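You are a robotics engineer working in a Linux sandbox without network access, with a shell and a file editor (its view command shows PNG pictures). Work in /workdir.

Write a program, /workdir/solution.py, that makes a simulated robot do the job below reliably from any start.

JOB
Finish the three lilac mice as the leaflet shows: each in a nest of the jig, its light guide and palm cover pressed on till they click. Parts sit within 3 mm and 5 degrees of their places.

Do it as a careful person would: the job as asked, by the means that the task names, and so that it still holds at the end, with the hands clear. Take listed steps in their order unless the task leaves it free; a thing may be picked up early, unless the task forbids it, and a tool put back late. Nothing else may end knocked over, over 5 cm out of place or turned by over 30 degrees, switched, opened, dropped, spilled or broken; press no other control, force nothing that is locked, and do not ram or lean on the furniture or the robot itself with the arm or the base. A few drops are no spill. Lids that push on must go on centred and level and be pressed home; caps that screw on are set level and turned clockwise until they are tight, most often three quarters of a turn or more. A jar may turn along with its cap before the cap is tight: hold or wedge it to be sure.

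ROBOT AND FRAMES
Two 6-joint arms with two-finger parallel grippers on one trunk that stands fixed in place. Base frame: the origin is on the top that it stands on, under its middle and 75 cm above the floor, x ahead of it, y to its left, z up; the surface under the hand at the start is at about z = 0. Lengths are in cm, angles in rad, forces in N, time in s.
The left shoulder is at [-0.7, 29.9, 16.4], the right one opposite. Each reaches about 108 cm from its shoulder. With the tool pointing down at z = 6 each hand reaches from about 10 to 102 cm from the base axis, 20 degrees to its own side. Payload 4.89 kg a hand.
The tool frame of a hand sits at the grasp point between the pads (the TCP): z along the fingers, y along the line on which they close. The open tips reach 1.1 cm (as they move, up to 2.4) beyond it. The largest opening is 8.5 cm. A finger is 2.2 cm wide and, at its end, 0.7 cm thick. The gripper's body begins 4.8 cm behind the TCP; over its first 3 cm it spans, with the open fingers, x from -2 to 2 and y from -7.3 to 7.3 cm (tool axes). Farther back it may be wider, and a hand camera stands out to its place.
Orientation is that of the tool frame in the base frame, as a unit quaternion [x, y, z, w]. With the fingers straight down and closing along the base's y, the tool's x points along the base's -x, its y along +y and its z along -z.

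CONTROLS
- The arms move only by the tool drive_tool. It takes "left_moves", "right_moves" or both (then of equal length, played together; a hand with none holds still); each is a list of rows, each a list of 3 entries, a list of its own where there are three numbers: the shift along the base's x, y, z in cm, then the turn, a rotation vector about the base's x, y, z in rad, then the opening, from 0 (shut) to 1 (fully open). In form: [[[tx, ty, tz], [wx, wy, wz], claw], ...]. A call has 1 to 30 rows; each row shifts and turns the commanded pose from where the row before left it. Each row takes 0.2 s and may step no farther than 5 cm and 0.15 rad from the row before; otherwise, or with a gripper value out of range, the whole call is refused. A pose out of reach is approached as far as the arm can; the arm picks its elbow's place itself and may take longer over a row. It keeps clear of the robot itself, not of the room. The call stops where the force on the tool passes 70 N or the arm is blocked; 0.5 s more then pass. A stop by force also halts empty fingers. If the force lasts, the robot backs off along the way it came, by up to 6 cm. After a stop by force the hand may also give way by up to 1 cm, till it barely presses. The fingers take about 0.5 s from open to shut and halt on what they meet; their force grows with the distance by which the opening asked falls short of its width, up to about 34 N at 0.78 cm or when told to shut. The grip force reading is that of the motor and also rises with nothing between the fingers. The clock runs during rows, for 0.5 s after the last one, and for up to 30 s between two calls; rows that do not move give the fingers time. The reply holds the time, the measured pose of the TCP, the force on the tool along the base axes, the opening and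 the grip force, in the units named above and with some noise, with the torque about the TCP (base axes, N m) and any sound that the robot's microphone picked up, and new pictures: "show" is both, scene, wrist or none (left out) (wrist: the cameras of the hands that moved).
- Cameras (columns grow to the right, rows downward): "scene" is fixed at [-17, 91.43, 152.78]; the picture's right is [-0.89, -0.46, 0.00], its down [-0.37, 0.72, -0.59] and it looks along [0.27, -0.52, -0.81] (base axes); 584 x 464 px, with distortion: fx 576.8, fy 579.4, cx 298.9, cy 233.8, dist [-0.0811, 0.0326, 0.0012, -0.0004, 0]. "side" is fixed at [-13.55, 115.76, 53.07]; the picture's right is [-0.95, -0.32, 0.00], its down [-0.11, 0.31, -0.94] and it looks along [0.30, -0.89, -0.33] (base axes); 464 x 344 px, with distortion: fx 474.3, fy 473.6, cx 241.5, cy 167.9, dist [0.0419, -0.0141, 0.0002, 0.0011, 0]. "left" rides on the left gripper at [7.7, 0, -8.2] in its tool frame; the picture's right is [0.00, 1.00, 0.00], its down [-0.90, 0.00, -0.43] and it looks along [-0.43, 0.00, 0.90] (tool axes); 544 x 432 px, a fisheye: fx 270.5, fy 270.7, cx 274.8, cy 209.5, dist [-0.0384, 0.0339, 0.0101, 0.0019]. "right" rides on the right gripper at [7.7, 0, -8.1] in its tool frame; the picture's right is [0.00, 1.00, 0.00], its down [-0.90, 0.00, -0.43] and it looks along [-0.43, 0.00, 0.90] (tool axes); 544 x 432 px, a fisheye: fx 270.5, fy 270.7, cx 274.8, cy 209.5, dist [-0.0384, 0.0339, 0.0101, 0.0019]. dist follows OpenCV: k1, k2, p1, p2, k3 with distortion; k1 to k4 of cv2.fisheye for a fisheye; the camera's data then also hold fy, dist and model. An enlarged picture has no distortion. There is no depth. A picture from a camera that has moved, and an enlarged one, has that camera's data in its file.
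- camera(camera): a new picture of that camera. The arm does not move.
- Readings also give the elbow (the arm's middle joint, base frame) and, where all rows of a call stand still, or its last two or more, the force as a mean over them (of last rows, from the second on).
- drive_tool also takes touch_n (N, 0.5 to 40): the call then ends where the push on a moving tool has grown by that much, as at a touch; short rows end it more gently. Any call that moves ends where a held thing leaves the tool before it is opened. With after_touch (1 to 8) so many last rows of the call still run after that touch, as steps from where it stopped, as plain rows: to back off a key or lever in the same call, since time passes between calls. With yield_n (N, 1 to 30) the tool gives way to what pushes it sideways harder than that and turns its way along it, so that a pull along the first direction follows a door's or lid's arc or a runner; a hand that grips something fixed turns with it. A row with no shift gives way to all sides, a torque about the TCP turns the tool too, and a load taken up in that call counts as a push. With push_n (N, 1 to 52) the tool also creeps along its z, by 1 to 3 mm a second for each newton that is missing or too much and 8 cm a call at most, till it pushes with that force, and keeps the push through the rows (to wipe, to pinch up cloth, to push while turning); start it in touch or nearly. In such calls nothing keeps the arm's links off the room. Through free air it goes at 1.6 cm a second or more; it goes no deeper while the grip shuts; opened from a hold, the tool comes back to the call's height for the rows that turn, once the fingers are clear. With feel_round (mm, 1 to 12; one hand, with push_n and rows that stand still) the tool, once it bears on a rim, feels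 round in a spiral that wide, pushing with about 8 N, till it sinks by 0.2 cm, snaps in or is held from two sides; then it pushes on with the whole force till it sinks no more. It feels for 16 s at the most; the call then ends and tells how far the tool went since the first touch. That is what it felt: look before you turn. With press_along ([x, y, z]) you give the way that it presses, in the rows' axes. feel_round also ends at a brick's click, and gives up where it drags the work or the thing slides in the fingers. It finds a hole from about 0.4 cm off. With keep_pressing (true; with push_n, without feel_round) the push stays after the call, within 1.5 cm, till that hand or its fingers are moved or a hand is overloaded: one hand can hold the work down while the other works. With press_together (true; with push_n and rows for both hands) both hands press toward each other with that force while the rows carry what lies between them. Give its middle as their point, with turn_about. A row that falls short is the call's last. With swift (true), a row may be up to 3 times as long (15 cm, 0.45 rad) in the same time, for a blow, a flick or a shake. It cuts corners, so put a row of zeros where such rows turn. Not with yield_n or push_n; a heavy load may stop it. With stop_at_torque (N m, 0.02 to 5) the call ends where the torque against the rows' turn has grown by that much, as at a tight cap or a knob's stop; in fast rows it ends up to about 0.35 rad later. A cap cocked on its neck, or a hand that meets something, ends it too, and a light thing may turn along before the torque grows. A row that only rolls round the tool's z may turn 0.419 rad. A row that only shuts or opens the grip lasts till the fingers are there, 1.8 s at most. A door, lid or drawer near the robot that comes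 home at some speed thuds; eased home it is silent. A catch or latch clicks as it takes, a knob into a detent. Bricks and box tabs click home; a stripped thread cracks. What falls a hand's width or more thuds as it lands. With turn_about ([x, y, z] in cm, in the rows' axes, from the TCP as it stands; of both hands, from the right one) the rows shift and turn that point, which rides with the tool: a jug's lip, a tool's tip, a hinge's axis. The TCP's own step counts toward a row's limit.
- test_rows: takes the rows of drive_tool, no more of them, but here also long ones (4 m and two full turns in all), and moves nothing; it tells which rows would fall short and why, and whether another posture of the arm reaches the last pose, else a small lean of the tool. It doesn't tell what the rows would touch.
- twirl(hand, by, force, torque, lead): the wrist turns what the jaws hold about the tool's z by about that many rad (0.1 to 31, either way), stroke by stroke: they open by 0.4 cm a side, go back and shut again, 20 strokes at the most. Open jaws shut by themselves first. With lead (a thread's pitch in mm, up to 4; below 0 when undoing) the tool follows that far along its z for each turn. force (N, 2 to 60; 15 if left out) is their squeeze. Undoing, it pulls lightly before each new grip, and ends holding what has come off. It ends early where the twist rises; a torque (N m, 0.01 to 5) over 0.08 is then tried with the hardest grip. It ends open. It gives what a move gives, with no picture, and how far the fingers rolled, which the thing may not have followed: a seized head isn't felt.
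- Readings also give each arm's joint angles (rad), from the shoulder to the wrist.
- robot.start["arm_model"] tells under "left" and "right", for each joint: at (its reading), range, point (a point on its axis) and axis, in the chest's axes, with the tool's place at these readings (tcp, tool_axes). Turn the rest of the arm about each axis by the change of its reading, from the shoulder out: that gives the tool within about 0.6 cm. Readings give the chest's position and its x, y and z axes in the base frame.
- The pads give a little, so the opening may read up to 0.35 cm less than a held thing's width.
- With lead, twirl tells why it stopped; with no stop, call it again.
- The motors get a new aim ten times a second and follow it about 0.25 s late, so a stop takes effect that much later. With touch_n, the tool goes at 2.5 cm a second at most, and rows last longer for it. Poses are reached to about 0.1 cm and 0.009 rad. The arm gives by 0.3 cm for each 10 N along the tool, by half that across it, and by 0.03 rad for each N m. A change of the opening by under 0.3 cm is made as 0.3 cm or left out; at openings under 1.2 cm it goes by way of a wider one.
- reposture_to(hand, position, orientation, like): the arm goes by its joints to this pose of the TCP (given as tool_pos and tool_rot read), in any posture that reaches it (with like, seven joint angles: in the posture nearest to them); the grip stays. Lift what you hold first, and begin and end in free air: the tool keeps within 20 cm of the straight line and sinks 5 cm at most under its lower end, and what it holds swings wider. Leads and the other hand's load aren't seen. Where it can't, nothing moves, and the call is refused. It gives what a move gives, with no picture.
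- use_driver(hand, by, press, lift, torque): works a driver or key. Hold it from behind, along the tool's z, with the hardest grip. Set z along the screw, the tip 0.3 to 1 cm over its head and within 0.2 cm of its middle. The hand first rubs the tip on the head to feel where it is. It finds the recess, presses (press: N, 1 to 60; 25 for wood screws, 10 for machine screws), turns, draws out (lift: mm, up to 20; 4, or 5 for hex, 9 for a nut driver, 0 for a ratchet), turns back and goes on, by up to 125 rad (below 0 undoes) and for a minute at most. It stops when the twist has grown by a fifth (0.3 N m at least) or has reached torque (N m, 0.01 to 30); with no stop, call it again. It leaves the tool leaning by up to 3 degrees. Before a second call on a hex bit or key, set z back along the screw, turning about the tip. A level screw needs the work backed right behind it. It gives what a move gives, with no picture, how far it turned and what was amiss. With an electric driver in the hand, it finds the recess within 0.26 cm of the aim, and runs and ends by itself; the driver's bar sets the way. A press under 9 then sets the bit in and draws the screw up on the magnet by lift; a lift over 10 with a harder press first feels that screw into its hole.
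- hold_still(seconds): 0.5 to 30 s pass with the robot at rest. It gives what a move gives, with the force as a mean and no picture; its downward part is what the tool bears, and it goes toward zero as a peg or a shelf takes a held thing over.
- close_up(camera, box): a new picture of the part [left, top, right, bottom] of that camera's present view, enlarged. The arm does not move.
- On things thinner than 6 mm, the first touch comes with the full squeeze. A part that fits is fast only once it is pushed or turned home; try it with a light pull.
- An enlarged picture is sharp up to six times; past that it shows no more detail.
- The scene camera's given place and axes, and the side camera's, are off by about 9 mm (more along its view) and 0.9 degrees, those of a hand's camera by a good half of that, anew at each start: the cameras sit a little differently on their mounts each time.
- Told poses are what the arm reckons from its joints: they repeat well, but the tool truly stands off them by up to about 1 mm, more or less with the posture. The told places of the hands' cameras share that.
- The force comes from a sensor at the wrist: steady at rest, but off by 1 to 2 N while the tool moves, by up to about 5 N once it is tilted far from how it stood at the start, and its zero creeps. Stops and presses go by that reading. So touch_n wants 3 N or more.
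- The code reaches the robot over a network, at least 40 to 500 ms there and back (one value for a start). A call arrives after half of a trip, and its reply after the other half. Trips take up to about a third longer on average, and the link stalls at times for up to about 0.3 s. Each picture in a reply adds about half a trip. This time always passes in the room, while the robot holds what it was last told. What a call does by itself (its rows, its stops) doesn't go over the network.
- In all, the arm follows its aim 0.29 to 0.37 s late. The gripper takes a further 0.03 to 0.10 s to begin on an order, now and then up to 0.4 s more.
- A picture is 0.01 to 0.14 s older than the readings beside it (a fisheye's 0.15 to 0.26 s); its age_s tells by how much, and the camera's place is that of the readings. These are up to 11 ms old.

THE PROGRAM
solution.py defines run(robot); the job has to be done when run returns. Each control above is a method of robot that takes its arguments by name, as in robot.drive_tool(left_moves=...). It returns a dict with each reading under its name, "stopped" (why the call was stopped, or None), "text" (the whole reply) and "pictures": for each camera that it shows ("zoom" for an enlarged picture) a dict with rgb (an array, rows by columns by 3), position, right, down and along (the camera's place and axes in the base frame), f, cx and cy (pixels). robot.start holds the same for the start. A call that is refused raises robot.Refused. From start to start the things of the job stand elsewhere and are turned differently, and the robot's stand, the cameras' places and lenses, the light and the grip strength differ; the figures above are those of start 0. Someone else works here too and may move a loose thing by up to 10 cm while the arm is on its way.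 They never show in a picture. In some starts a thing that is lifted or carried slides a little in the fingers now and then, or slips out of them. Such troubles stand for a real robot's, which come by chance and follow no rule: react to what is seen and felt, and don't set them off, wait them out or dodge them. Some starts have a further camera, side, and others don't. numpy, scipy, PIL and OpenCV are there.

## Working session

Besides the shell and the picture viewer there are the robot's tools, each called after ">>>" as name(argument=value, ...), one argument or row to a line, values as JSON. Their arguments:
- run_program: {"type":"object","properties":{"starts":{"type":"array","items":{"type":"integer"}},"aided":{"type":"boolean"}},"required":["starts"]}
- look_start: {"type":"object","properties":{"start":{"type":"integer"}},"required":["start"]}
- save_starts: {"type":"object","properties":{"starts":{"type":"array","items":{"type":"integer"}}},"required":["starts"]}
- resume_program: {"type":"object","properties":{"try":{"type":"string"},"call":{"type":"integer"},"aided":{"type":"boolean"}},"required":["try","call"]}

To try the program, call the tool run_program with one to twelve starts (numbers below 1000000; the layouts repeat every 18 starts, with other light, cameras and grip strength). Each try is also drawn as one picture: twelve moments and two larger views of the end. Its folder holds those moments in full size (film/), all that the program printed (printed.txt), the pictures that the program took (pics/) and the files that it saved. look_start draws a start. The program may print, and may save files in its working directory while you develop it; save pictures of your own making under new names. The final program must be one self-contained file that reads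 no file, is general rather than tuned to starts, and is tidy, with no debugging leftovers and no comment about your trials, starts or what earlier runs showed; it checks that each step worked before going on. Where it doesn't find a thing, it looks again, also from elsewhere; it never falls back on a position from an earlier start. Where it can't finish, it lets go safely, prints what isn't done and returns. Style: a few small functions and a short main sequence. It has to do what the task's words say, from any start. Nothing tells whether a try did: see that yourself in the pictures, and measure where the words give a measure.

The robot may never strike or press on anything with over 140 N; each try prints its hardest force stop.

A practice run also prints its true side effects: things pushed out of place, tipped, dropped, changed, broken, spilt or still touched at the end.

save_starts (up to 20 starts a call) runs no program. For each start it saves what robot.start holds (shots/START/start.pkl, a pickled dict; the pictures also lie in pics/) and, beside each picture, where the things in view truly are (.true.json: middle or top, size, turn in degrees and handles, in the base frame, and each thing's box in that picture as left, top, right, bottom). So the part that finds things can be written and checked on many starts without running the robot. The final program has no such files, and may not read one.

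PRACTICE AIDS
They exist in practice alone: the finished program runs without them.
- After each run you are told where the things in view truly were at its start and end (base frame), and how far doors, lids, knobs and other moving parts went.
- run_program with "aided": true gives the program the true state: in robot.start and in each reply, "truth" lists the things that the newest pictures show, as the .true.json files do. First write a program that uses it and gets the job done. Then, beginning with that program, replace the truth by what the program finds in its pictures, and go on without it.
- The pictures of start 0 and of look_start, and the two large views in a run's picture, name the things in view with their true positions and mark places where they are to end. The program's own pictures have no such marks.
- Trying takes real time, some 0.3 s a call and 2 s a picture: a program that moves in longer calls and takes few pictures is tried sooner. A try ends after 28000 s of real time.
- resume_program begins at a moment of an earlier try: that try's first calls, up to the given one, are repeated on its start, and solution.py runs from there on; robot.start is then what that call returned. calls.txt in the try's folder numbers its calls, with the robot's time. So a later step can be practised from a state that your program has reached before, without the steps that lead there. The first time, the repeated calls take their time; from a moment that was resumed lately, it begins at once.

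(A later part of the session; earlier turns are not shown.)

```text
truly, parts that move: yellow thumb button slides from 0 (shut) to 1 (open) mm: -0 at the start, -0 to -0 on the way, -0 at the end; yellow speed button slides from 0 (shut) to 1 (open) mm: -0 at the start, -0 to -0 on the way, -0 at the end; left mouse button turns from 0 (shut) to 1 (open) degrees: -0 at the start, -0 to -0 on the way, -0 at the end; scroll wheel turns from 0 (shut) to 360 (open) degrees: -0 at the start, -0 to -0 on the way, 0 at the end; right mouse button turns from 0 (shut) to 1 (open) degrees: -0 at the start, -0 to -0 on the way, -0 at the end; right mouse button turns from 0 (shut) to 1 (open) degrees: -0 at the start, -0 to -0 on the way, -0 at the end; right mouse button turns from 0 (shut) to 1 (open) degrees: -0 at the start, -0 to -0 on the way, -0 at the end; left mouse button turns from 0 (shut) to 1 (open) degrees: -0 at the start, -0 to -0 on the way, -0 at the end

start 391: the program ran to its end; ended at 873 s after 480 calls; force stops 0; side effects: none; picture: runs/071_start391/film.png
truly, at the start (base frame, cm): bare lilac mouse middle [5.2, 18.4, 1.9], turned 88.0 degrees; bare lilac mouse middle [21.7, 42.6, 1.9], turned -100.0 degrees; bare lilac mouse middle [29.9, 54.7, 1.9], turned -75.0 degrees; pink light guide middle [18.8, -18.8, 1.6], turned -90.0 degrees; lilac palm cover middle [18.7, -29.3, 1.6], turned -95.0 degrees; pink light guide middle [27.0, -18.8, 1.6], turned -90.0 degrees; lilac palm cover middle [26.1, -29.2, 1.6], turned -87.0 degrees; pink light guide middle [35.2, -18.8, 1.6], turned -90.0 degrees; lilac palm cover middle [35.7, -29.1, 1.6], turned -85.0 degrees; leaflet middle [56.2, 5.3, 13.3], turned -86.0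 degrees
truly, at the end (base frame, cm): bare lilac mouse middle [27.7, 15.1, 2.9], turned -89.0 degrees; bare lilac mouse middle [27.6, -4.9, 2.9], turned -90.0 degrees; bare lilac mouse middle [27.6, 5.0, 2.9], turned -90.0 degrees; pink light guide middle [28.7, 15.1, 3.8], turned -89.0 degrees; lilac palm cover middle [31.5, 15.2, 3.4], turned -89.0 degrees; pink light guide middle [28.7, 5.0, 3.8], turned -89.0 degrees; lilac palm cover middle [31.5, 5.0, 3.4], turned -89.0 degrees; pink light guide middle [28.7, -4.9, 3.8], turned -90.0 degrees; lilac palm cover middle [31.5, -4.9, 3.4], turned -90.0 degrees; yellow speed button middle [26.7, 15.1, 4.4], slid to -0.0 (shut 0.0, open 0.1); left mouse button middle [25.0, 13.3, 3.7], turned to -0.0 degrees (shut 0.0, open 1.0); right mouse button middle [25.0, 16.9, 3.7], turned to -0.0 degrees (shut 0.0, open 1.0); yellow thumb button middle [26.5, 12.0, 3.2], slid to -0.0 (shut 0.0, open 0.1); scroll wheel middle [24.2, 15.1, 3.4], turned to -0.0 degrees (shut 0.0, open 360.0); yellow speed button middle [26.7, 5.0, 4.4], slid to -0.0 (shut 0.0, open 0.1); right mouse button middle [25.0, 6.8, 3.7], turned to -0.0 degrees (shut 0.0, open 1.0)
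truly, parts that move: yellow speed button slides from 0 (shut) to 1 (open) mm: -0 at the start, -0 to -0 on the way, -0 at the end; yellow thumb button slides from 0 (shut) to 1 (open) mm: -0 at the start, -0 to -0 on the way, -0 at the end; left mouse button turns from 0 (shut) to 1 (open) degrees: -0 at the start, -0 to -0 on the way, -0 at the end; scroll wheel turns from 0 (shut) to 360 (open) degrees: -0 at the start, -0 to -0 on the way, -0 at the end; right mouse button turns from 0 (shut) to 1 (open) degrees: -0 at the start, -0 to -0 on the way, -0 at the end; right mouse button turns from 0 (shut) to 1 (open) degrees: -0 at the start, -0 to -0 on the way, -0 at the end; right mouse button turns from 0 (shut) to 1 (open) degrees: -0 at the start, -0 to -0 on the way, -0 at the end; left mouse button turns from 0 (shut) to 1 (open) degrees: -0 at the start, -0 to -0 on the way, -0 at the end

start 392: the program ran to its end; ended at 798 s after 458 calls; force stops 0; side effects: none; picture: runs/071_start392/film.png
truly, at the start (base frame, cm): bare lilac mouse middle [41.3, 20.6, 1.9], turned 35.0 degrees; bare lilac mouse middle [10.9, 0.2, 1.9], turned -166.0 degrees; bare lilac mouse middle [22.6, 37.0, 1.9], turned -34.0 degrees; pink light guide middle [23.8, -28.8, 1.6], turned -90.0 degrees; lilac palm cover middle [22.7, -38.6, 1.6], turned -93.0 degrees; pink light guide middle [32.0, -28.8, 1.6], turned -90.0 degrees; lilac palm cover middle [31.9, -39.3, 1.6], turned -87.0 degrees; pink light guide middle [40.2, -28.8, 1.6], turned -90.0 degrees; lilac palm cover middle [40.3, -38.9, 1.6], turned -88.0 degrees; leaflet middle [60.9, 0.9, 13.3], turned -95.0 degrees; left mouse button middle [44.3, 19.4, 2.7], turned to -0.0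 degrees (shut 0.0, open 1.0); scroll wheel middle [43.2, 17.7, 2.4], turned to -0.0 degrees (shut 0.0, open 360.0); yellow speed button middle [41.8, 19.8, 3.4], slid to -0.0 (shut 0.0, open 0.1); yellow thumb button middle [44.5, 21.3, 2.2], slid to -0.0 (shut 0.0, open 0.1); right mouse button middle [41.3, 17.4, 2.7], turned to -0.0 degrees (shut 0.0, open 1.0); brass weight middle [38.0, -75.0, 0.8], turned -90.0 degrees
truly, at the end (base frame, cm): bare lilac mouse middle [32.6, -14.9, 2.9], turned -89.0 degrees; bare lilac mouse middle [32.7, 5.0, 2.9], turned -89.0 degrees; bare lilac mouse middle [32.6, -5.0, 2.9], turned -90.0 degrees; pink light guide middle [33.7, 5.0, 3.8], turned -90.0 degrees; lilac palm cover middle [36.5, 5.0, 3.4], turned -89.0 degrees; pink light guide middle [33.7, -5.0, 3.8], turned -89.0 degrees; lilac palm cover middle [36.5, -4.9, 3.4], turned -89.0 degrees; pink light guide middle [33.7, -14.9, 3.8], turned -89.0 degrees; lilac palm cover middle [36.5, -14.9, 3.4], turned -89.0 degrees; yellow speed button middle [31.7, 5.0, 4.4], slid to -0.0 (shut 0.0, open 0.1); right mouse button middle [30.0, 6.8, 3.7], turned to -0.0 degrees (shut 0.0, open 1.0); left mouse button middle [30.1, 3.1, 3.7], turned to -0.0 degrees (shut 0.0, open 1.0); yellow thumb button middle [31.5, 1.9, 3.2], slid to -0.0 (shut 0.0, open 0.1); yellow speed button middle [31.7, -5.0, 4.4], slid to -0.0 (shut 0.0, open 0.1); scroll wheel middle [29.2, 4.9, 3.4], turned to -0.0 degrees (shut 0.0, open 360.0); right mouse button middle [30.0, -3.2, 3.7], turned to -0.0 degrees (shut 0.0, open 1.0)
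truly, parts that move: left mouse button turns from 0 (shut) to 1 (open) degrees: -0 at the start, -0 to -0 on the way, -0 at the end; scroll wheel turns from 0 (shut) to 360 (open) degrees: -0 at the start, -0 to -0 on the way, -0 at the end; yellow speed button slides from 0 (shut) to 1 (open) mm: -0 at the start, -0 to -0 on the way, -0 at the end; yellow thumb button slides from 0 (shut) to 1 (open) mm: -0 at the start, -0 to -0 on the way, -0 at the end; right mouse button turns from 0 (shut) to 1 (open) degrees: -0 at the start, -0 to -0 on the way, -0 at the end; left mouse button turns from 0 (shut) to 1 (open) degrees: -0 at the start, -0 to -0 on the way, -0 at the end; left mouse button turns from 0 (shut) to 1 (open) degrees: -0 at the start, -0 to -0 on the way, -0 at the end; right mouse button turns from 0 (shut) to 1 (open) degrees: -0 at the start, -0 to -0 on the way, -0 at the end

start 393: the program ran to its end; ended at 951 s after 579 calls; force stops 0; side effects: none; picture: runs/071_start393/film.png
truly, at the start (base frame, cm): bare lilac mouse middle [34.0, 19.2, 1.9], turned -112.0 degrees; bare lilac mouse middle [13.7, 26.8, 1.9], turned 94.0 degrees; bare lilac mouse middle [40.3, 39.0, 1.9], turned -158.0 degrees; pink light guide middle [18.8, -28.8, 1.6], turned -90.0 degrees; lilac palm cover middle [19.2, -39.2, 1.6], turned -94.0 degrees; pink light guide middle [27.0, -28.8, 1.6], turned -90.0 degrees; lilac palm cover middle [27.4, -38.8, 1.6], turned -96.0 degrees; pink light guide middle [35.2, -28.8, 1.6], turned -90.0 degrees; lilac palm cover middle [35.1, -39.3, 1.6], turned -84.0 degrees; leaflet middle [54.0, -2.2, 13.3], turned -92.0 degrees; yellow speed button middle [33.1, 19.5, 3.4], slid to -0.0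 (shut 0.0, open 0.1); yellow thumb button middle [31.6, 16.8, 2.2], slid to -0.0 (shut 0.0, open 0.1); right mouse button middle [32.2, 21.9, 2.7], turned to -0.0 degrees (shut 0.0, open 1.0); left mouse button middle [30.8, 18.5, 2.7], turned to -0.0 degrees (shut 0.0, open 1.0); scroll wheel middle [30.8, 20.5, 2.4], turned to -0.0 degrees (shut 0.0, open 360.0)
truly, at the end (base frame, cm): bare lilac mouse middle [27.8, -14.9, 2.9], turned -90.0 degrees; bare lilac mouse middle [27.6, 5.0, 2.9], turned -90.0 degrees; bare lilac mouse middle [27.6, -5.0, 2.9], turned -90.0 degrees; pink light guide middle [28.7, 5.0, 3.8], turned -90.0 degrees; lilac palm cover middle [31.5, 5.0, 3.4], turned -90.0 degrees; pink light guide middle [28.6, -5.0, 3.8], turned -90.0 degrees; lilac palm cover middle [31.4, -5.0, 3.4], turned -89.0 degrees; pink light guide middle [28.8, -14.9, 3.8], turned -90.0 degrees; lilac palm cover middle [31.6, -14.9, 3.4], turned -89.0 degrees; yellow speed button middle [26.7, 5.0, 4.4], slid to -0.0 (shut 0.0, open 0.1); left mouse button middle [25.0, 3.2, 3.7], turned to -0.0 degrees (shut 0.0, open 1.0); right mouse button middle [25.0, 6.8, 3.7], turned to -0.0 degrees (shut 0.0, open 1.0); yellow thumb button middle [26.4, 1.9, 3.2], slid to -0.0 (shut 0.0, open 0.1); yellow speed button middle [26.6, -5.0, 4.4], slid to -0.0 (shut 0.0, open 0.1); scroll wheel middle [24.2, 5.0, 3.4], turned to -0.0 degrees (shut 0.0, open 360.0); right mouse button middle [24.9, -3.2, 3.7], turned to -0.0 degrees (shut 0.0, open 1.0)
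truly, parts that move: yellow speed button slides from 0 (shut) to 1 (open) mm: -0 at the start, -0 to -0 on the way, -0 at the end; yellow thumb button slides from 0 (shut) to 1 (open) mm: -0 at the start, -0 to -0 on the way, -0 at the end; right mouse button turns from 0 (shut) to 1 (open) degrees: -0 at the start, -0 to -0 on the way, -0 at the end; left mouse button turns from 0 (shut) to 1 (open) degrees: -0 at the start, -0 to -0 on the way, -0 at the end; scroll wheel turns from 0 (shut) to 360 (open) degrees: -0 at the start, -0 to -0 on the way, -0 at the end; right mouse button turns from 0 (shut) to 1 (open) degrees: -0 at the start, -0 to -0 on the way, -0 at the end; right mouse button turns from 0 (shut) to 1 (open) degrees: -0 at the start, -0 to -0 on the way, -0 at the end; right mouse button turns from 0 (shut) to 1 (open) degrees: -0 at the start, -0 to -0 on the way, -0 at the end

start 394: the program ran to its end; ended at 812 s after 437 calls; force stops 0; side effects: none; picture: runs/071_start394/film.png
truly, at the start (base frame, cm): bare lilac mouse middle [13.8, 0.5, 1.9], turned 149.0 degrees; bare lilac mouse middle [38.0, 27.1, 1.9], turned 159.0 degrees; bare lilac mouse middle [39.6, 48.7, 1.9], turned -53.0 degrees; pink light guide middle [28.8, -23.8, 1.6], turned -90.0 degrees; lilac palm cover middle [27.6, -34.0, 1.6], turned -96.0 degrees; pink light guide middle [37.0, -23.8, 1.6], turned -90.0 degrees; lilac palm cover middle [35.9, -32.4, 1.6], turned -92.0 degrees; pink light guide middle [45.2, -23.8, 1.6], turned -90.0 degrees; lilac palm cover middle [44.2, -33.5, 1.6], turned -105.0 degrees; leaflet middle [60.5, 7.1, 13.3], turned -74.0 degrees; yellow speed button middle [38.3, 28.0, 3.4], slid to -0.0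 (shut 0.0, open 0.1); right mouse button middle [40.6, 28.9, 2.7], turned to -0.0 degrees (shut 0.0, open 1.0); scroll wheel middle [39.2, 30.3, 2.4], turned to -0.0 degrees (shut 0.0, open 360.0); left mouse button middle [37.2, 30.2, 2.7], turned to -0.0 degrees (shut 0.0, open 1.0); brass weight middle [43.0, -70.0, 0.8], turned -90.0 degrees
truly, at the end (base frame, cm): bare lilac mouse middle [37.6, 9.9, 2.9], turned -88.0 degrees; bare lilac mouse middle [37.6, -9.9, 2.9], turned -90.0 degrees; bare lilac mouse middle [37.6, -0.1, 2.9], turned -90.0 degrees; pink light guide middle [38.7, 10.0, 3.8], turned -89.0 degrees; lilac palm cover middle [41.5, 10.0, 3.4], turned -88.0 degrees; pink light guide middle [38.6, -0.1, 3.8], turned -91.0 degrees; lilac palm cover middle [41.4, -0.2, 3.4], turned -90.0 degrees; pink light guide middle [38.7, -9.9, 3.8], turned -90.0 degrees; lilac palm cover middle [41.5, -10.0, 3.4], turned -90.0 degrees; yellow speed button middle [36.7, 9.9, 4.4], slid to -0.0 (shut 0.0, open 0.1); left mouse button middle [35.0, 8.0, 3.7], turned to -0.0 degrees (shut 0.0, open 1.0); right mouse button middle [34.9, 11.7, 3.7], turned to -0.0 degrees (shut 0.0, open 1.0); yellow thumb button middle [36.5, 6.8, 3.2], slid to -0.0 (shut 0.0, open 0.1); leaflet middle [60.5, 7.1, 13.3], turned -74.0 degrees; scroll wheel middle [34.2, 9.8, 3.4], turned to -0.0 degrees (shut 0.0, open 360.0); yellow speed button middle [36.6, -0.1, 4.4], slid to -0.0 (shut 0.0, open 0.1)
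truly, parts that move: yellow speed button slides from 0 (shut) to 1 (open) mm: -0 at the start, -0 to -0 on the way, -0 at the end; right mouse button turns from 0 (shut) to 1 (open) degrees: -0 at the start, -0 to -0 on the way, -0 at the end; scroll wheel turns from 0 (shut) to 360 (open) degrees: -0 at the start, -0 to -0 on the way, -0 at the end; left mouse button turns from 0 (shut) to 1 (open) degrees: -0 at the start, -0 to -0 on the way, -0 at the end; yellow thumb button slides from 0 (shut) to 1 (open) mm: -0 at the start, -0 to -0 on the way, -0 at the end; right mouse button turns from 0 (shut) to 1 (open) degrees: -0 at the start, -0 to -0 on the way, -0 at the end; right mouse button turns from 0 (shut) to 1 (open) degrees: -0 at the start, -0 to -0 on the way, -0 at the end; right mouse button turns from 0 (shut) to 1 (open) degrees: -0 at the start, -0 to -0 on the way, -0 at the end

start 395: the program ran to its end; ended at 872 s after 454 calls; force stops 1, the hardest at 70 N; side effects: none; picture: runs/071_start395/film.png
truly, at the start (base frame, cm): bare lilac mouse middle [13.2, -8.8, 1.9], turned -7.0 degrees; bare lilac mouse middle [13.8, 26.4, 1.9], turned 74.0 degrees; bare lilac mouse middle [35.2, 46.3, 1.9], turned 66.0 degrees; pink light guide middle [23.8, -28.8, 1.6], turned -90.0 degrees; lilac palm cover middle [23.5, -39.0, 1.6], turned -92.0 degrees; pink light guide middle [32.0, -28.8, 1.6], turned -90.0 degrees; lilac palm cover middle [31.2, -37.1, 1.6], turned -94.0 degrees; pink light guide middle [40.2, -28.8, 1.6], turned -90.0 degrees; lilac palm cover middle [38.9, -39.1, 1.6], turned -88.0 degrees; leaflet middle [56.0, -9.3, 13.3], turned -81.0 degrees; yellow thumb button middle [16.1, -10.5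, 2.2], slid to -0.0 (shut 0.0, open 0.1); brass weight middle [38.0, -75.0, 0.8], turned -90.0 degrees; left mouse button middle [14.7, -11.7, 2.7], turned to -0.0 degrees (shut 0.0, open 1.0); yellow speed button middle [13.1, -9.8, 3.4], slid to -0.0 (shut 0.0, open 0.1); yellow scroll wheel middle [31.0, -74.5, 1.8], turned -90.0 degrees; scroll wheel middle [12.8, -12.3, 2.4], turned to -0.0 degrees (shut 0.0, open 360.0)
truly, at the end (base frame, cm): bare lilac mouse middle [32.7, 5.0, 2.9], turned -89.0 degrees; bare lilac mouse middle [32.8, -4.9, 2.9], turned -90.0 degrees; bare lilac mouse middle [32.6, -15.0, 2.9], turned -90.0 degrees; pink light guide middle [33.8, 5.0, 3.8], turned -90.0 degrees; lilac palm cover middle [36.6, 5.0, 3.4], turned -89.0 degrees; pink light guide middle [33.8, -4.9, 3.8], turned -89.0 degrees; lilac palm cover middle [36.6, -4.9, 3.4], turned -90.0 degrees; pink light guide middle [33.7, -15.0, 3.8], turned -89.0 degrees; lilac palm cover middle [36.5, -15.0, 3.4], turned -89.0 degrees; yellow speed button middle [31.7, 5.0, 4.4], slid to -0.0 (shut 0.0, open 0.1); right mouse button middle [30.0, 6.8, 3.7], turned to -0.0 degrees (shut 0.0, open 1.0); left mouse button middle [30.1, 3.1, 3.7], turned to -0.0 degrees (shut 0.0, open 1.0); yellow thumb button middle [31.5, 1.9, 3.2], slid to -0.0 (shut 0.0, open 0.1); yellow speed button middle [31.8, -4.9, 4.4], slid to -0.0 (shut 0.0, open 0.1); scroll wheel middle [29.2, 4.9, 3.4], turned to -0.0 degrees (shut 0.0, open 360.0); right mouse button middle [30.1, -3.1, 3.7], turned to -0.0 degrees (shut 0.0, open 1.0)
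truly, parts that move: yellow thumb button slides from 0 (shut) to 1 (open) mm: -0 at the start, -0 to -0 on the way, -0 at the end; left mouse button turns from 0 (shut) to 1 (open) degrees: -0 at the start, -0 to -0 on the way, -0 at the end; yellow speed button slides from 0 (shut) to 1 (open) mm: -0 at the start, -0 to -0 on the way, -0 at the end; scroll wheel turns from 0 (shut) to 360 (open) degrees: -0 at the start, -0 to -0 on the way, -0 at the end; right mouse button turns from 0 (shut) to 1 (open) degrees: -0 at the start, -0 to -0 on the way, -0 at the end; right mouse button turns from 0 (shut) to 1 (open) degrees: -0 at the start, -0 to -0 on the way, -0 at the end; right mouse button turns from 0 (shut) to 1 (open) degrees: -0 at the start, -0 to -0 on the way, -0 at the end; scroll wheel turns from 0 (shut) to 360 (open) degrees: -0 at the start, -0 to -0 on the way, -0 at the end
```

```bash
cd /workdir && cp solution.py keep/main_071.py && ls runs/071_start386 runs/071_start386/film && cat runs/071_start*/printed.txt | cut -c1-200
```

```text
runs/071_start386:
calls.txt
film
film.png
pics
printed.txt
solution.py

runs/071_start386/film:
00_0s.png
01_25s.png
02_67s.png
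03_94s.png
04_143s.png
05_182s.png
06_264s.png
07_331s.png
08_459s.png
09_567s.png
10_742s.png
11_792s.png
Trying again: the left arm did not arrive: stopped in row 21 (left hand): the held thing left the tool; the commanded pose is now the measured one.
```

View /workdir/runs/071_start386/film.png

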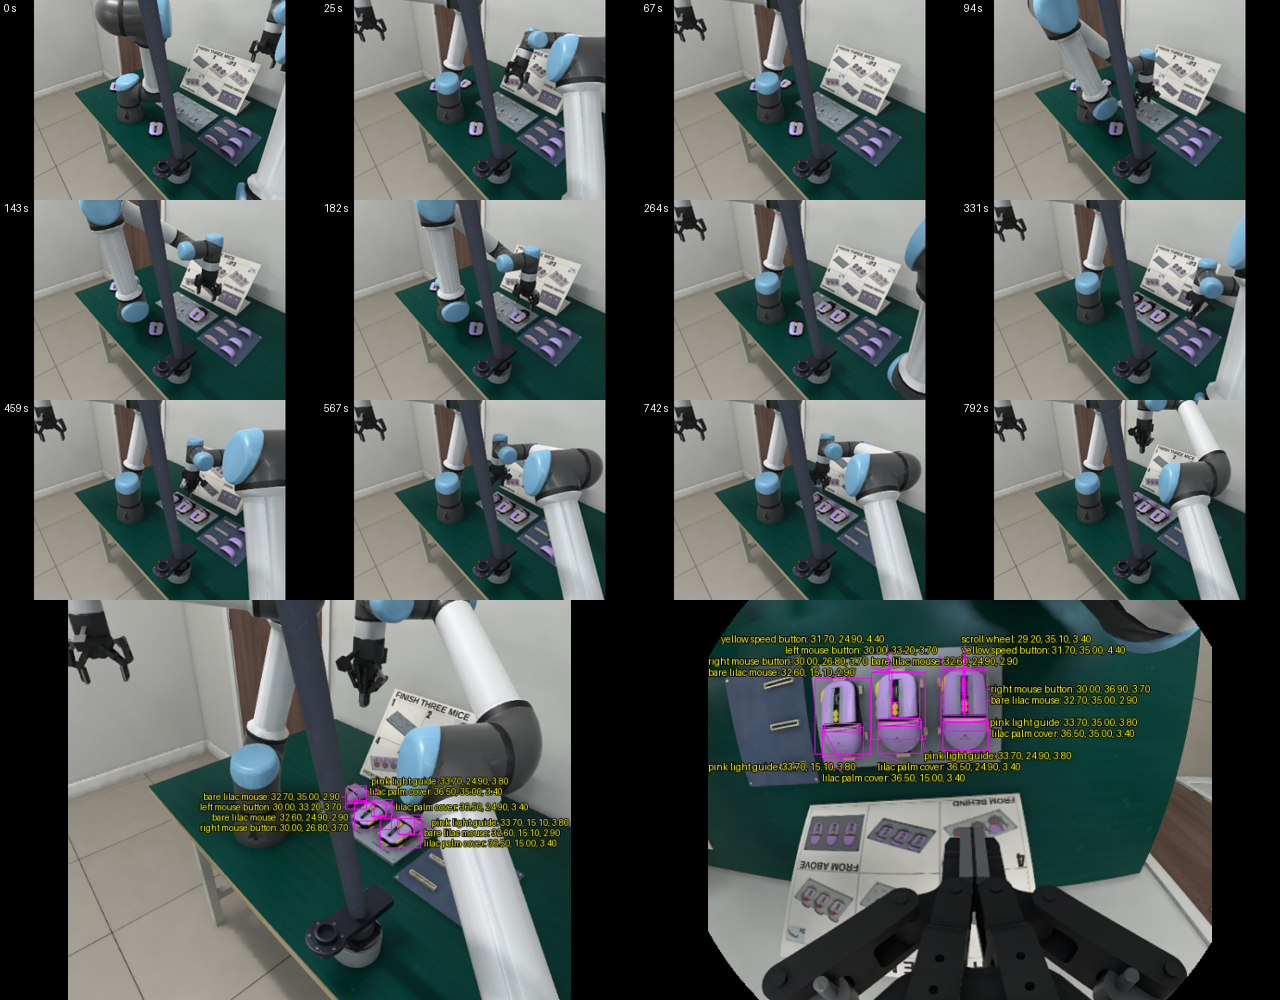

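```bash
cd /workdir && printf "import sys; sys.path.insert(0,'/workdir')\nfrom plain import run\n" > solution.py; cmp main.py keep/main_071.py
```

```text
(no output)
```

>>> run_program(
  starts=[396,397,398,399,400,401,402,403,404,405,406,407],
)

```text
start 396: the program ran to its end; ended at 884 s after 460 calls; force stops 0; side effects: none; picture: runs/072_start396/film.png
truly, at the start (base frame, cm): bare lilac mouse middle [26.8, 18.0, 1.9], turned -22.0 degrees; bare lilac mouse middle [42.2, 19.2, 1.9], turned -19.0 degrees; bare lilac mouse middle [23.6, 35.3, 1.9], turned 176.0 degrees; pink light guide middle [28.8, -33.8, 1.6], turned -90.0 degrees; lilac palm cover middle [28.0, -43.6, 1.6], turned -89.0 degrees; pink light guide middle [37.0, -33.8, 1.6], turned -90.0 degrees; lilac palm cover middle [36.7, -42.6, 1.6], turned -92.0 degrees; pink light guide middle [45.2, -33.8, 1.6], turned -90.0 degrees; lilac palm cover middle [45.7, -42.6, 1.6], turned -82.0 degrees; leaflet middle [65.3, -10.2, 13.3], turned -90.0 degrees; brass weight middle [43.0, -80.0, 0.8], turned -90.0 degrees; left mouse button middle [43.1, 16.1, 2.7], turned to -0.0 degrees (shut 0.0, open 1.0); yellow thumb button middle [44.7, 17.0, 2.2], slid to -0.0 (shut 0.0, open 0.1); yellow scroll wheel middle [36.0, -79.5, 1.8], turned -90.0 degrees; yellow speed button middle [41.9, 18.3, 3.4], slid to -0.0 (shut 0.0, open 0.1); scroll wheel middle [41.1, 16.0, 2.4], turned to -0.0 degrees (shut 0.0, open 360.0)
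truly, at the end (base frame, cm): bare lilac mouse middle [37.7, -9.9, 2.9], turned -91.0 degrees; bare lilac mouse middle [37.7, -20.0, 2.9], turned -90.0 degrees; bare lilac mouse middle [37.7, 0.0, 2.9], turned -90.0 degrees; pink light guide middle [38.8, 0.0, 3.8], turned -90.0 degrees; lilac palm cover middle [41.6, 0.0, 3.4], turned -91.0 degrees; pink light guide middle [38.8, -9.9, 3.8], turned -91.0 degrees; lilac palm cover middle [41.6, -9.9, 3.4], turned -91.0 degrees; pink light guide middle [38.8, -20.0, 3.8], turned -91.0 degrees; lilac palm cover middle [41.6, -20.0, 3.4], turned -90.0 degrees; yellow speed button middle [36.8, -0.1, 4.4], slid to -0.0 (shut 0.0, open 0.1); left mouse button middle [35.1, -1.9, 3.7], turned to -0.0 degrees (shut 0.0, open 1.0); right mouse button middle [35.1, 1.8, 3.7], turned to -0.0 degrees (shut 0.0, open 1.0); yellow speed button middle [36.8, -9.9, 4.4], slid to -0.0 (shut 0.0, open 0.1); yellow thumb button middle [36.5, -3.1, 3.2], slid to -0.0 (shut 0.0, open 0.1); scroll wheel middle [34.3, -0.1, 3.4], turned to -0.0 degrees (shut 0.0, open 360.0); right mouse button middle [35.1, -8.0, 3.7], turned to -0.0 degrees (shut 0.0, open 1.0)
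truly, parts that move: left mouse button turns from 0 (shut) to 1 (open) degrees: -0 at the start, -0 to -0 on the way, -0 at the end; yellow thumb button slides from 0 (shut) to 1 (open) mm: -0 at the start, -0 to -0 on the way, -0 at the end; yellow speed button slides from 0 (shut) to 1 (open) mm: -0 at the start, -0 to -0 on the way, -0 at the end; scroll wheel turns from 0 (shut) to 360 (open) degrees: -0 at the start, -0 to -0 on the way, -0 at the end; right mouse button turns from 0 (shut) to 1 (open) degrees: -0 at the start, -0 to -0 on the way, -0 at the end; right mouse button turns from 0 (shut) to 1 (open) degrees: -0 at the start, -0 to -0 on the way, -0 at the end; right mouse button turns from 0 (shut) to 1 (open) degrees: -0 at the start, -0 to -0 on the way, -0 at the end; right mouse button turns from 0 (shut) to 1 (open) degrees: -0 at the start, -0 to -0 on the way, -0 at the end
calls 460 pics 90 t 884.3 real 646

start 397: the program ran to its end; ended at 759 s after 445 calls; force stops 0; side effects: none; picture: runs/072_start397/film.png
truly, at the start (base frame, cm): bare lilac mouse middle [31.9, 17.0, 1.9], turned -62.0 degrees; bare lilac mouse middle [18.2, 31.6, 1.9], turned 66.0 degrees; bare lilac mouse middle [37.8, 37.4, 1.9], turned 176.0 degrees; pink light guide middle [23.8, -28.8, 1.6], turned -90.0 degrees; lilac palm cover middle [24.6, -37.3, 1.6], turned -87.0 degrees; pink light guide middle [32.0, -28.8, 1.6], turned -90.0 degrees; lilac palm cover middle [31.9, -37.4, 1.6], turned -93.0 degrees; pink light guide middle [40.2, -28.8, 1.6], turned -90.0 degrees; lilac palm cover middle [39.4, -38.0, 1.6], turned -83.0 degrees; leaflet middle [58.0, -9.9, 13.3], turned -82.0 degrees; yellow thumb button middle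 [32.3, 13.7, 2.2], slid to -0.0 (shut 0.0, open 0.1); left mouse button middle [30.4, 14.1, 2.7], turned to -0.0 degrees (shut 0.0, open 1.0); yellow speed button middle [31.1, 16.5, 3.4], slid to -0.0 (shut 0.0, open 0.1); scroll wheel middle [28.9, 15.3, 2.4], turned to -0.0 degrees (shut 0.0, open 360.0); right mouse button middle [28.7, 17.3, 2.7], turned to -0.0 degrees (shut 0.0, open 1.0); brass weight middle [38.0, -75.0, 0.8], turned -90.0 degrees
truly, at the end (base frame, cm): bare lilac mouse middle [32.7, -15.0, 2.9], turned -88.0 degrees; bare lilac mouse middle [32.6, 4.9, 2.9], turned -90.0 degrees; bare lilac mouse middle [32.6, -4.9, 2.9], turned -90.0 degrees; pink light guide middle [33.7, 4.9, 3.8], turned -90.0 degrees; lilac palm cover middle [36.5, 4.8, 3.4], turned -91.0 degrees; pink light guide middle [33.7, -4.9, 3.8], turned -90.0 degrees; lilac palm cover middle [36.5, -4.9, 3.4], turned -89.0 degrees; pink light guide middle [33.8, -15.0, 3.8], turned -89.0 degrees; lilac palm cover middle [36.6, -14.9, 3.4], turned -88.0 degrees; yellow speed button middle [31.6, 4.9, 4.4], slid to -0.0 (shut 0.0, open 0.1); right mouse button middle [30.0, 6.7, 3.7], turned to -0.0 degrees (shut 0.0, open 1.0); left mouse button middle [29.9, 3.1, 3.7], turned to -0.0 degrees (shut 0.0, open 1.0); yellow speed button middle [31.7, -5.0, 4.4], slid to -0.0 (shut 0.0, open 0.1); yellow thumb button middle [31.3, 1.8, 3.2], slid to -0.0 (shut 0.0, open 0.1); scroll wheel middle [29.2, 4.9, 3.4], turned to -0.0 degrees (shut 0.0, open 360.0); right mouse button middle [30.0, -3.1, 3.7], turned to -0.0 degrees (shut 0.0, open 1.0)
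truly, parts that move: yellow thumb button slides from 0 (shut) to 1 (open) mm: -0 at the start, -0 to -0 on the way, -0 at the end; left mouse button turns from 0 (shut) to 1 (open) degrees: -0 at the start, -0 to -0 on the way, -0 at the end; yellow speed button slides from 0 (shut) to 1 (open) mm: -0 at the start, -0 to -0 on the way, -0 at the end; scroll wheel turns from 0 (shut) to 360 (open) degrees: -0 at the start, -0 to -0 on the way, -0 at the end; right mouse button turns from 0 (shut) to 1 (open) degrees: -0 at the start, -0 to -0 on the way, -0 at the end; scroll wheel turns from 0 (shut) to 360 (open) degrees: -0 at the start, -0 to -0 on the way, -0 at the end; left mouse button turns from 0 (shut) to 1 (open) degrees: -0 at the start, -0 to -0 on the way, -0 at the end; left mouse button turns from 0 (shut) to 1 (open) degrees: -0 at the start, -0 to -0 on the way, -0 at the end
calls 445 pics 90 t 759.2 real 575

start 398: the program ran to its end; ended at 706 s after 440 calls; force stops 0; side effects: none; picture: runs/072_start398/film.png
truly, at the start (base frame, cm): bare lilac mouse middle [13.8, 1.0, 1.9], turned -28.0 degrees; bare lilac mouse middle [30.1, 35.3, 1.9], turned -69.0 degrees; bare lilac mouse middle [49.9, 48.2, 1.9], turned 154.0 degrees; pink light guide middle [28.8, -23.8, 1.6], turned -90.0 degrees; lilac palm cover middle [29.3, -33.8, 1.6], turned -95.0 degrees; pink light guide middle [37.0, -23.8, 1.6], turned -90.0 degrees; lilac palm cover middle [36.9, -34.3, 1.6], turned -87.0 degrees; pink light guide middle [45.2, -23.8, 1.6], turned -90.0 degrees; lilac palm cover middle [45.9, -33.3, 1.6], turned -92.0 degrees; leaflet middle [65.5, -10.6, 13.3], turned -96.0 degrees; yellow speed button middle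 [50.3, 49.1, 3.4], slid to -0.0 (shut 0.0, open 0.1); yellow thumb button middle [30.0, 32.0, 2.2], slid to -0.0 (shut 0.0, open 0.1); right mouse button middle [52.7, 49.8, 2.7], turned to -0.0 degrees (shut 0.0, open 1.0)
truly, at the end (base frame, cm): bare lilac mouse middle [37.7, 10.0, 2.9], turned -90.0 degrees; bare lilac mouse middle [37.7, -10.0, 2.9], turned -89.0 degrees; bare lilac mouse middle [37.7, -0.1, 2.9], turned -89.0 degrees; pink light guide middle [38.7, 10.0, 3.8], turned -89.0 degrees; lilac palm cover middle [41.5, 10.0, 3.4], turned -90.0 degrees; pink light guide middle [38.7, -0.1, 3.8], turned -90.0 degrees; lilac palm cover middle [41.5, -0.1, 3.4], turned -89.0 degrees; pink light guide middle [38.7, -9.9, 3.8], turned -90.0 degrees; lilac palm cover middle [41.5, -9.9, 3.4], turned -90.0 degrees; yellow speed button middle [36.7, 10.0, 4.4], slid to -0.0 (shut 0.0, open 0.1); right mouse button middle [35.0, 11.8, 3.7], turned to -0.0 degrees (shut 0.0, open 1.0); left mouse button middle [35.0, 8.2, 3.7], turned to -0.0 degrees (shut 0.0, open 1.0); yellow thumb button middle [36.4, 6.9, 3.2], slid to -0.0 (shut 0.0, open 0.1); scroll wheel middle [34.2, 10.0, 3.4], turned to -0.0 degrees (shut 0.0, open 360.0); yellow speed button middle [36.7, -0.1, 4.4], slid to -0.0 (shut 0.0, open 0.1); right mouse button middle [35.0, 1.7, 3.7], turned to -0.0 degrees (shut 0.0, open 1.0)
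truly, parts that move: yellow speed button slides from 0 (shut) to 1 (open) mm: -0 at the start, -0 to -0 on the way, -0 at the end; yellow thumb button slides from 0 (shut) to 1 (open) mm: -0 at the start, -0 to -0 on the way, -0 at the end; right mouse button turns from 0 (shut) to 1 (open) degrees: -0 at the start, -0 to -0 on the way, -0 at the end; left mouse button turns from 0 (shut) to 1 (open) degrees: -0 at the start, -0 to -0 on the way, -0 at the end; scroll wheel turns from 0 (shut) to 360 (open) degrees: -0 at the start, -0 to -0 on the way, -0 at the end; left mouse button turns from 0 (shut) to 1 (open) degrees: -0 at the start, -0 to -0 on the way, -0 at the end; left mouse button turns from 0 (shut) to 1 (open) degrees: -0 at the start, -0 to -0 on the way, -0 at the end; scroll wheel turns from 0 (shut) to 360 (open) degrees: -0 at the start, -0 to -0 on the way, -0 at the end
calls 440 pics 90 t 706.1 real 565

start 399: the program ran to its end; ended at 830 s after 458 calls; force stops 0; side effects: none; picture: runs/072_start399/film.png
truly, at the start (base frame, cm): bare lilac mouse middle [21.3, 15.9, 1.9], turned -54.0 degrees; bare lilac mouse middle [24.4, 29.7, 1.9], turned -86.0 degrees; bare lilac mouse middle [44.5, 42.4, 1.9], turned -91.0 degrees; pink light guide middle [23.8, -28.8, 1.6], turned -90.0 degrees; lilac palm cover middle [23.7, -39.3, 1.6], turned -95.0 degrees; pink light guide middle [32.0, -28.8, 1.6], turned -90.0 degrees; lilac palm cover middle [32.2, -39.0, 1.6], turned -92.0 degrees; pink light guide middle [40.2, -28.8, 1.6], turned -90.0 degrees; lilac palm cover middle [40.5, -38.0, 1.6], turned -76.0 degrees; leaflet middle [55.9, 6.8, 13.3], turned -90.0 degrees
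truly, at the end (base frame, cm): bare lilac mouse middle [32.7, -4.8, 2.9], turned -89.0 degrees; bare lilac mouse middle [32.8, -15.0, 2.9], turned -90.0 degrees; bare lilac mouse middle [32.7, 5.0, 2.9], turned -90.0 degrees; pink light guide middle [33.8, 5.0, 3.8], turned -90.0 degrees; lilac palm cover middle [36.6, 5.0, 3.4], turned -90.0 degrees; pink light guide middle [33.8, -4.8, 3.8], turned -89.0 degrees; lilac palm cover middle [36.6, -4.7, 3.4], turned -89.0 degrees; pink light guide middle [33.8, -15.0, 3.8], turned -90.0 degrees; lilac palm cover middle [36.6, -15.0, 3.4], turned -90.0 degrees; yellow speed button middle [31.8, 5.0, 4.4], slid to -0.0 (shut 0.0, open 0.1); left mouse button middle [30.1, 3.2, 3.7], turned to -0.0 degrees (shut 0.0, open 1.0); right mouse button middle [30.1, 6.9, 3.7], turned to -0.0 degrees (shut 0.0, open 1.0); yellow speed button middle [31.8, -4.9, 4.4], slid to -0.0 (shut 0.0, open 0.1); yellow thumb button middle [31.5, 2.0, 3.2], slid to -0.0 (shut 0.0, open 0.1); scroll wheel middle [29.3, 5.0, 3.4], turned to 0.0 degrees (shut 0.0, open 360.0); leaflet middle [55.9, 6.8, 13.3], turned -90.0 degrees
truly, parts that move: yellow speed button slides from 0 (shut) to 1 (open) mm: -0 at the start, -0 to -0 on the way, -0 at the end; left mouse button turns from 0 (shut) to 1 (open) degrees: -0 at the start, -0 to -0 on the way, -0 at the end; right mouse button turns from 0 (shut) to 1 (open) degrees: -0 at the start, -0 to -0 on the way, -0 at the end; scroll wheel turns from 0 (shut) to 360 (open) degrees: -0 at the start, -0 to -0 on the way, 0 at the end; yellow thumb button slides from 0 (shut) to 1 (open) mm: -0 at the start, -0 to -0 on the way, -0 at the end; right mouse button turns from 0 (shut) to 1 (open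) degrees: -0 at the start, -0 to -0 on the way, -0 at the end; right mouse button turns from 0 (shut) to 1 (open) degrees: -0 at the start, -0 to -0 on the way, -0 at the end; left mouse button turns from 0 (shut) to 1 (open) degrees: -0 at the start, -0 to -0 on the way, -0 at the end
95 left : stopped in row 5 (left hand): held thing left
calls 458 pics 93 t 830.2 real 626

start 400: the program ran to its end; ended at 744 s after 441 calls; force stops 0; side effects: none; picture: runs/072_start400/film.png
truly, at the start (base frame, cm): bare lilac mouse middle [30.3, 33.0, 1.9], turned -107.0 degrees; bare lilac mouse middle [13.9, 3.5, 1.9], turned 29.0 degrees; bare lilac mouse middle [38.4, 47.7, 1.9], turned -143.0 degrees; pink light guide middle [28.8, -23.8, 1.6], turned -90.0 degrees; lilac palm cover middle [28.7, -34.3, 1.6], turned -95.0 degrees; pink light guide middle [37.0, -23.8, 1.6], turned -90.0 degrees; lilac palm cover middle [36.8, -34.5, 1.6], turned -89.0 degrees; pink light guide middle [45.2, -23.8, 1.6], turned -90.0 degrees; lilac palm cover middle [44.5, -33.2, 1.6], turned -87.0 degrees; leaflet middle [65.6, 0.2, 13.3], turned -88.0 degrees; yellow speed button middle [29.4, 33.2, 3.4], slid to -0.0 (shut 0.0, open 0.1); yellow thumb button middle [28.2, 30.4, 2.2], slid to -0.0 (shut 0.0, open 0.1); left mouse button middle [27.2, 32.0, 2.7], turned to -0.0 degrees (shut 0.0, open 1.0); right mouse button middle [28.3, 35.5, 2.7], turned to -0.0 degrees (shut 0.0, open 1.0); scroll wheel middle [27.0, 34.0, 2.4], turned to -0.0 degrees (shut 0.0, open 360.0); yellow speed button middle [37.8, 48.5, 3.4], slid to -0.0 (shut 0.0, open 0.1)
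truly, at the end (base frame, cm): bare lilac mouse middle [37.7, -10.0, 2.9], turned -90.0 degrees; bare lilac mouse middle [37.7, 10.1, 2.9], turned -89.0 degrees; bare lilac mouse middle [37.6, 0.0, 2.9], turned -90.0 degrees; pink light guide middle [38.7, 10.1, 3.8], turned -89.0 degrees; lilac palm cover middle [41.5, 10.1, 3.4], turned -90.0 degrees; pink light guide middle [38.7, 0.0, 3.8], turned -90.0 degrees; lilac palm cover middle [41.5, 0.0, 3.4], turned -90.0 degrees; pink light guide middle [38.7, -10.0, 3.8], turned -90.0 degrees; lilac palm cover middle [41.5, -9.9, 3.4], turned -90.0 degrees; yellow speed button middle [36.7, 10.1, 4.4], slid to -0.0 (shut 0.0, open 0.1); right mouse button middle [35.0, 11.9, 3.7], turned to -0.0 degrees (shut 0.0, open 1.0); left mouse button middle [35.0, 8.2, 3.7], turned to -0.0 degrees (shut 0.0, open 1.0); yellow thumb button middle [36.4, 7.0, 3.2], slid to -0.0 (shut 0.0, open 0.1); scroll wheel middle [34.2, 10.0, 3.4], turned to -0.0 degrees (shut 0.0, open 360.0); yellow speed button middle [36.7, 0.0, 4.4], slid to -0.0 (shut 0.0, open 0.1); right mouse button middle [35.0, 1.8, 3.7], turned to -0.0 degrees (shut 0.0, open 1.0)
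truly, parts that move: yellow speed button slides from 0 (shut) to 1 (open) mm: -0 at the start, -0 to -0 on the way, -0 at the end; yellow thumb button slides from 0 (shut) to 1 (open) mm: -0 at the start, -0 to -0 on the way, -0 at the end; left mouse button turns from 0 (shut) to 1 (open) degrees: -0 at the start, -0 to -0 on the way, -0 at the end; right mouse button turns from 0 (shut) to 1 (open) degrees: -0 at the start, -0 to -0 on the way, -0 at the end; scroll wheel turns from 0 (shut) to 360 (open) degrees: -0 at the start, -0 to -0 on the way, -0 at the end; right mouse button turns from 0 (shut) to 1 (open) degrees: -0 at the start, -0 to -0 on the way, -0 at the end; right mouse button turns from 0 (shut) to 1 (open) degrees: -0 at the start, -0 to -0 on the way, -0 at the end; left mouse button turns from 0 (shut) to 1 (open) degrees: -0 at the start, -0 to -0 on the way, -0 at the end
calls 441 pics 89 t 744.4 real 566

start 401: the program ran to its end; ended at 721 s after 430 calls; force stops 0; side effects: none; picture: runs/072_start401/film.png
truly, at the start (base frame, cm): bare lilac mouse middle [23.6, 20.2, 1.9], turned 101.0 degrees; bare lilac mouse middle [48.1, 22.2, 1.9], turned -77.0 degrees; bare lilac mouse middle [29.7, 38.5, 1.9], turned -84.0 degrees; pink light guide middle [23.8, -23.8, 1.6], turned -90.0 degrees; lilac palm cover middle [22.5, -34.0, 1.6], turned -95.0 degrees; pink light guide middle [32.0, -23.8, 1.6], turned -90.0 degrees; lilac palm cover middle [32.5, -33.3, 1.6], turned -87.0 degrees; pink light guide middle [40.2, -23.8, 1.6], turned -90.0 degrees; lilac palm cover middle [40.8, -34.1, 1.6], turned -83.0 degrees; leaflet middle [59.1, -6.7, 13.3], turned -95.0 degrees; yellow thumb button middle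 [47.5, 18.9, 2.2], slid to -0.0 (shut 0.0, open 0.1); yellow speed button middle [47.1, 22.0, 3.4], slid to -0.0 (shut 0.0, open 0.1); left mouse button middle [45.9, 19.9, 2.7], turned to -0.0 degrees (shut 0.0, open 1.0); scroll wheel middle [44.7, 21.5, 2.4], turned to -0.0 degrees (shut 0.0, open 360.0); right mouse button middle [45.1, 23.4, 2.7], turned to -0.0 degrees (shut 0.0, open 1.0); right mouse button middle [26.5, 19.0, 2.7], turned to -0.0 degrees (shut 0.0, open 1.0)
truly, at the end (base frame, cm): bare lilac mouse middle [32.6, 10.0, 2.9], turned -90.0 degrees; bare lilac mouse middle [32.6, 0.0, 2.9], turned -90.0 degrees; bare lilac mouse middle [32.7, -10.0, 2.9], turned -90.0 degrees; pink light guide middle [33.7, 10.0, 3.8], turned -90.0 degrees; lilac palm cover middle [36.5, 10.0, 3.4], turned -89.0 degrees; pink light guide middle [33.7, 0.0, 3.8], turned -90.0 degrees; lilac palm cover middle [36.5, 0.0, 3.4], turned -89.0 degrees; pink light guide middle [33.7, -10.0, 3.8], turned -90.0 degrees; lilac palm cover middle [36.5, -10.0, 3.4], turned -89.0 degrees; yellow speed button middle [31.6, 10.0, 4.4], slid to -0.0 (shut 0.0, open 0.1); right mouse button middle [30.0, 11.8, 3.7], turned to -0.0 degrees (shut 0.0, open 1.0); left mouse button middle [30.0, 8.1, 3.7], turned to -0.0 degrees (shut 0.0, open 1.0); yellow thumb button middle [31.4, 6.9, 3.2], slid to -0.0 (shut 0.0, open 0.1); yellow speed button middle [31.7, 0.0, 4.4], slid to -0.0 (shut 0.0, open 0.1); scroll wheel middle [29.2, 10.0, 3.4], turned to -0.0 degrees (shut 0.0, open 360.0); right mouse button middle [30.0, 1.8, 3.7], turned to -0.0 degrees (shut 0.0, open 1.0)
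truly, parts that move: yellow thumb button slides from 0 (shut) to 1 (open) mm: -0 at the start, -0 to -0 on the way, -0 at the end; yellow speed button slides from 0 (shut) to 1 (open) mm: -0 at the start, -0 to -0 on the way, -0 at the end; left mouse button turns from 0 (shut) to 1 (open) degrees: -0 at the start, -0 to -0 on the way, -0 at the end; scroll wheel turns from 0 (shut) to 360 (open) degrees: -0 at the start, -0 to -0 on the way, -0 at the end; right mouse button turns from 0 (shut) to 1 (open) degrees: -0 at the start, -0 to -0 on the way, -0 at the end; right mouse button turns from 0 (shut) to 1 (open) degrees: -0 at the start, -0 to -0 on the way, -0 at the end; right mouse button turns from 0 (shut) to 1 (open) degrees: -0 at the start, -0 to -0 on the way, -0 at the end; right mouse button turns from 0 (shut) to 1 (open) degrees: -0 at the start, -0 to -0 on the way, -0 at the end
calls 430 pics 89 t 721.3 real 553

start 402: the program ran to its end; ended at 784 s after 444 calls; force stops 0; side effects: none; picture: runs/072_start402/film.png
truly, at the start (base frame, cm): bare lilac mouse middle [21.1, 11.1, 1.9], turned -70.0 degrees; bare lilac mouse middle [43.5, 16.3, 1.9], turned 135.0 degrees; bare lilac mouse middle [21.5, 36.8, 1.9], turned -147.0 degrees; pink light guide middle [28.8, -33.8, 1.6], turned -90.0 degrees; lilac palm cover middle [27.8, -44.1, 1.6], turned -95.0 degrees; pink light guide middle [37.0, -33.8, 1.6], turned -90.0 degrees; lilac palm cover middle [37.1, -43.4, 1.6], turned -79.0 degrees; pink light guide middle [45.2, -33.8, 1.6], turned -90.0 degrees; lilac palm cover middle [45.1, -43.1, 1.6], turned -90.0 degrees; leaflet middle [64.4, 3.4, 13.3], turned -91.0 degrees; yellow scroll wheel middle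 [36.0, -79.5, 1.8], turned -90.0 degrees; yellow speed button middle [44.2, 17.0, 3.4], slid to -0.0 (shut 0.0, open 0.1); right mouse button middle [46.7, 16.9, 2.7], turned to -0.0 degrees (shut 0.0, open 1.0); scroll wheel middle [46.0, 18.8, 2.4], turned to -0.0 degrees (shut 0.0, open 360.0); left mouse button middle [44.1, 19.5, 2.7], turned to -0.0 degrees (shut 0.0, open 1.0); brass weight middle [43.0, -80.0, 0.8], turned -90.0 degrees
truly, at the end (base frame, cm): bare lilac mouse middle [37.6, -10.0, 2.9], turned -90.0 degrees; bare lilac mouse middle [37.7, -20.0, 2.9], turned -90.0 degrees; bare lilac mouse middle [37.7, 0.1, 2.9], turned -91.0 degrees; pink light guide middle [38.7, 0.0, 3.8], turned -91.0 degrees; lilac palm cover middle [41.5, 0.0, 3.4], turned -93.0 degrees; pink light guide middle [38.7, -10.0, 3.8], turned -90.0 degrees; lilac palm cover middle [41.5, -10.0, 3.4], turned -91.0 degrees; pink light guide middle [38.7, -20.0, 3.8], turned -90.0 degrees; lilac palm cover middle [41.5, -20.0, 3.4], turned -90.0 degrees; yellow speed button middle [36.7, 0.1, 4.4], slid to -0.0 (shut 0.0, open 0.1); right mouse button middle [35.0, 1.9, 3.7], turned to -0.0 degrees (shut 0.0, open 1.0); left mouse button middle [35.0, -1.7, 3.7], turned to -0.0 degrees (shut 0.0, open 1.0); yellow thumb button middle [36.4, -3.0, 3.2], slid to -0.0 (shut 0.0, open 0.1); scroll wheel middle [34.2, 0.1, 3.4], turned to -0.0 degrees (shut 0.0, open 360.0); yellow speed button middle [36.6, -10.0, 4.4], slid to -0.0 (shut 0.0, open 0.1); right mouse button middle [34.9, -8.2, 3.7], turned to -0.0 degrees (shut 0.0, open 1.0)
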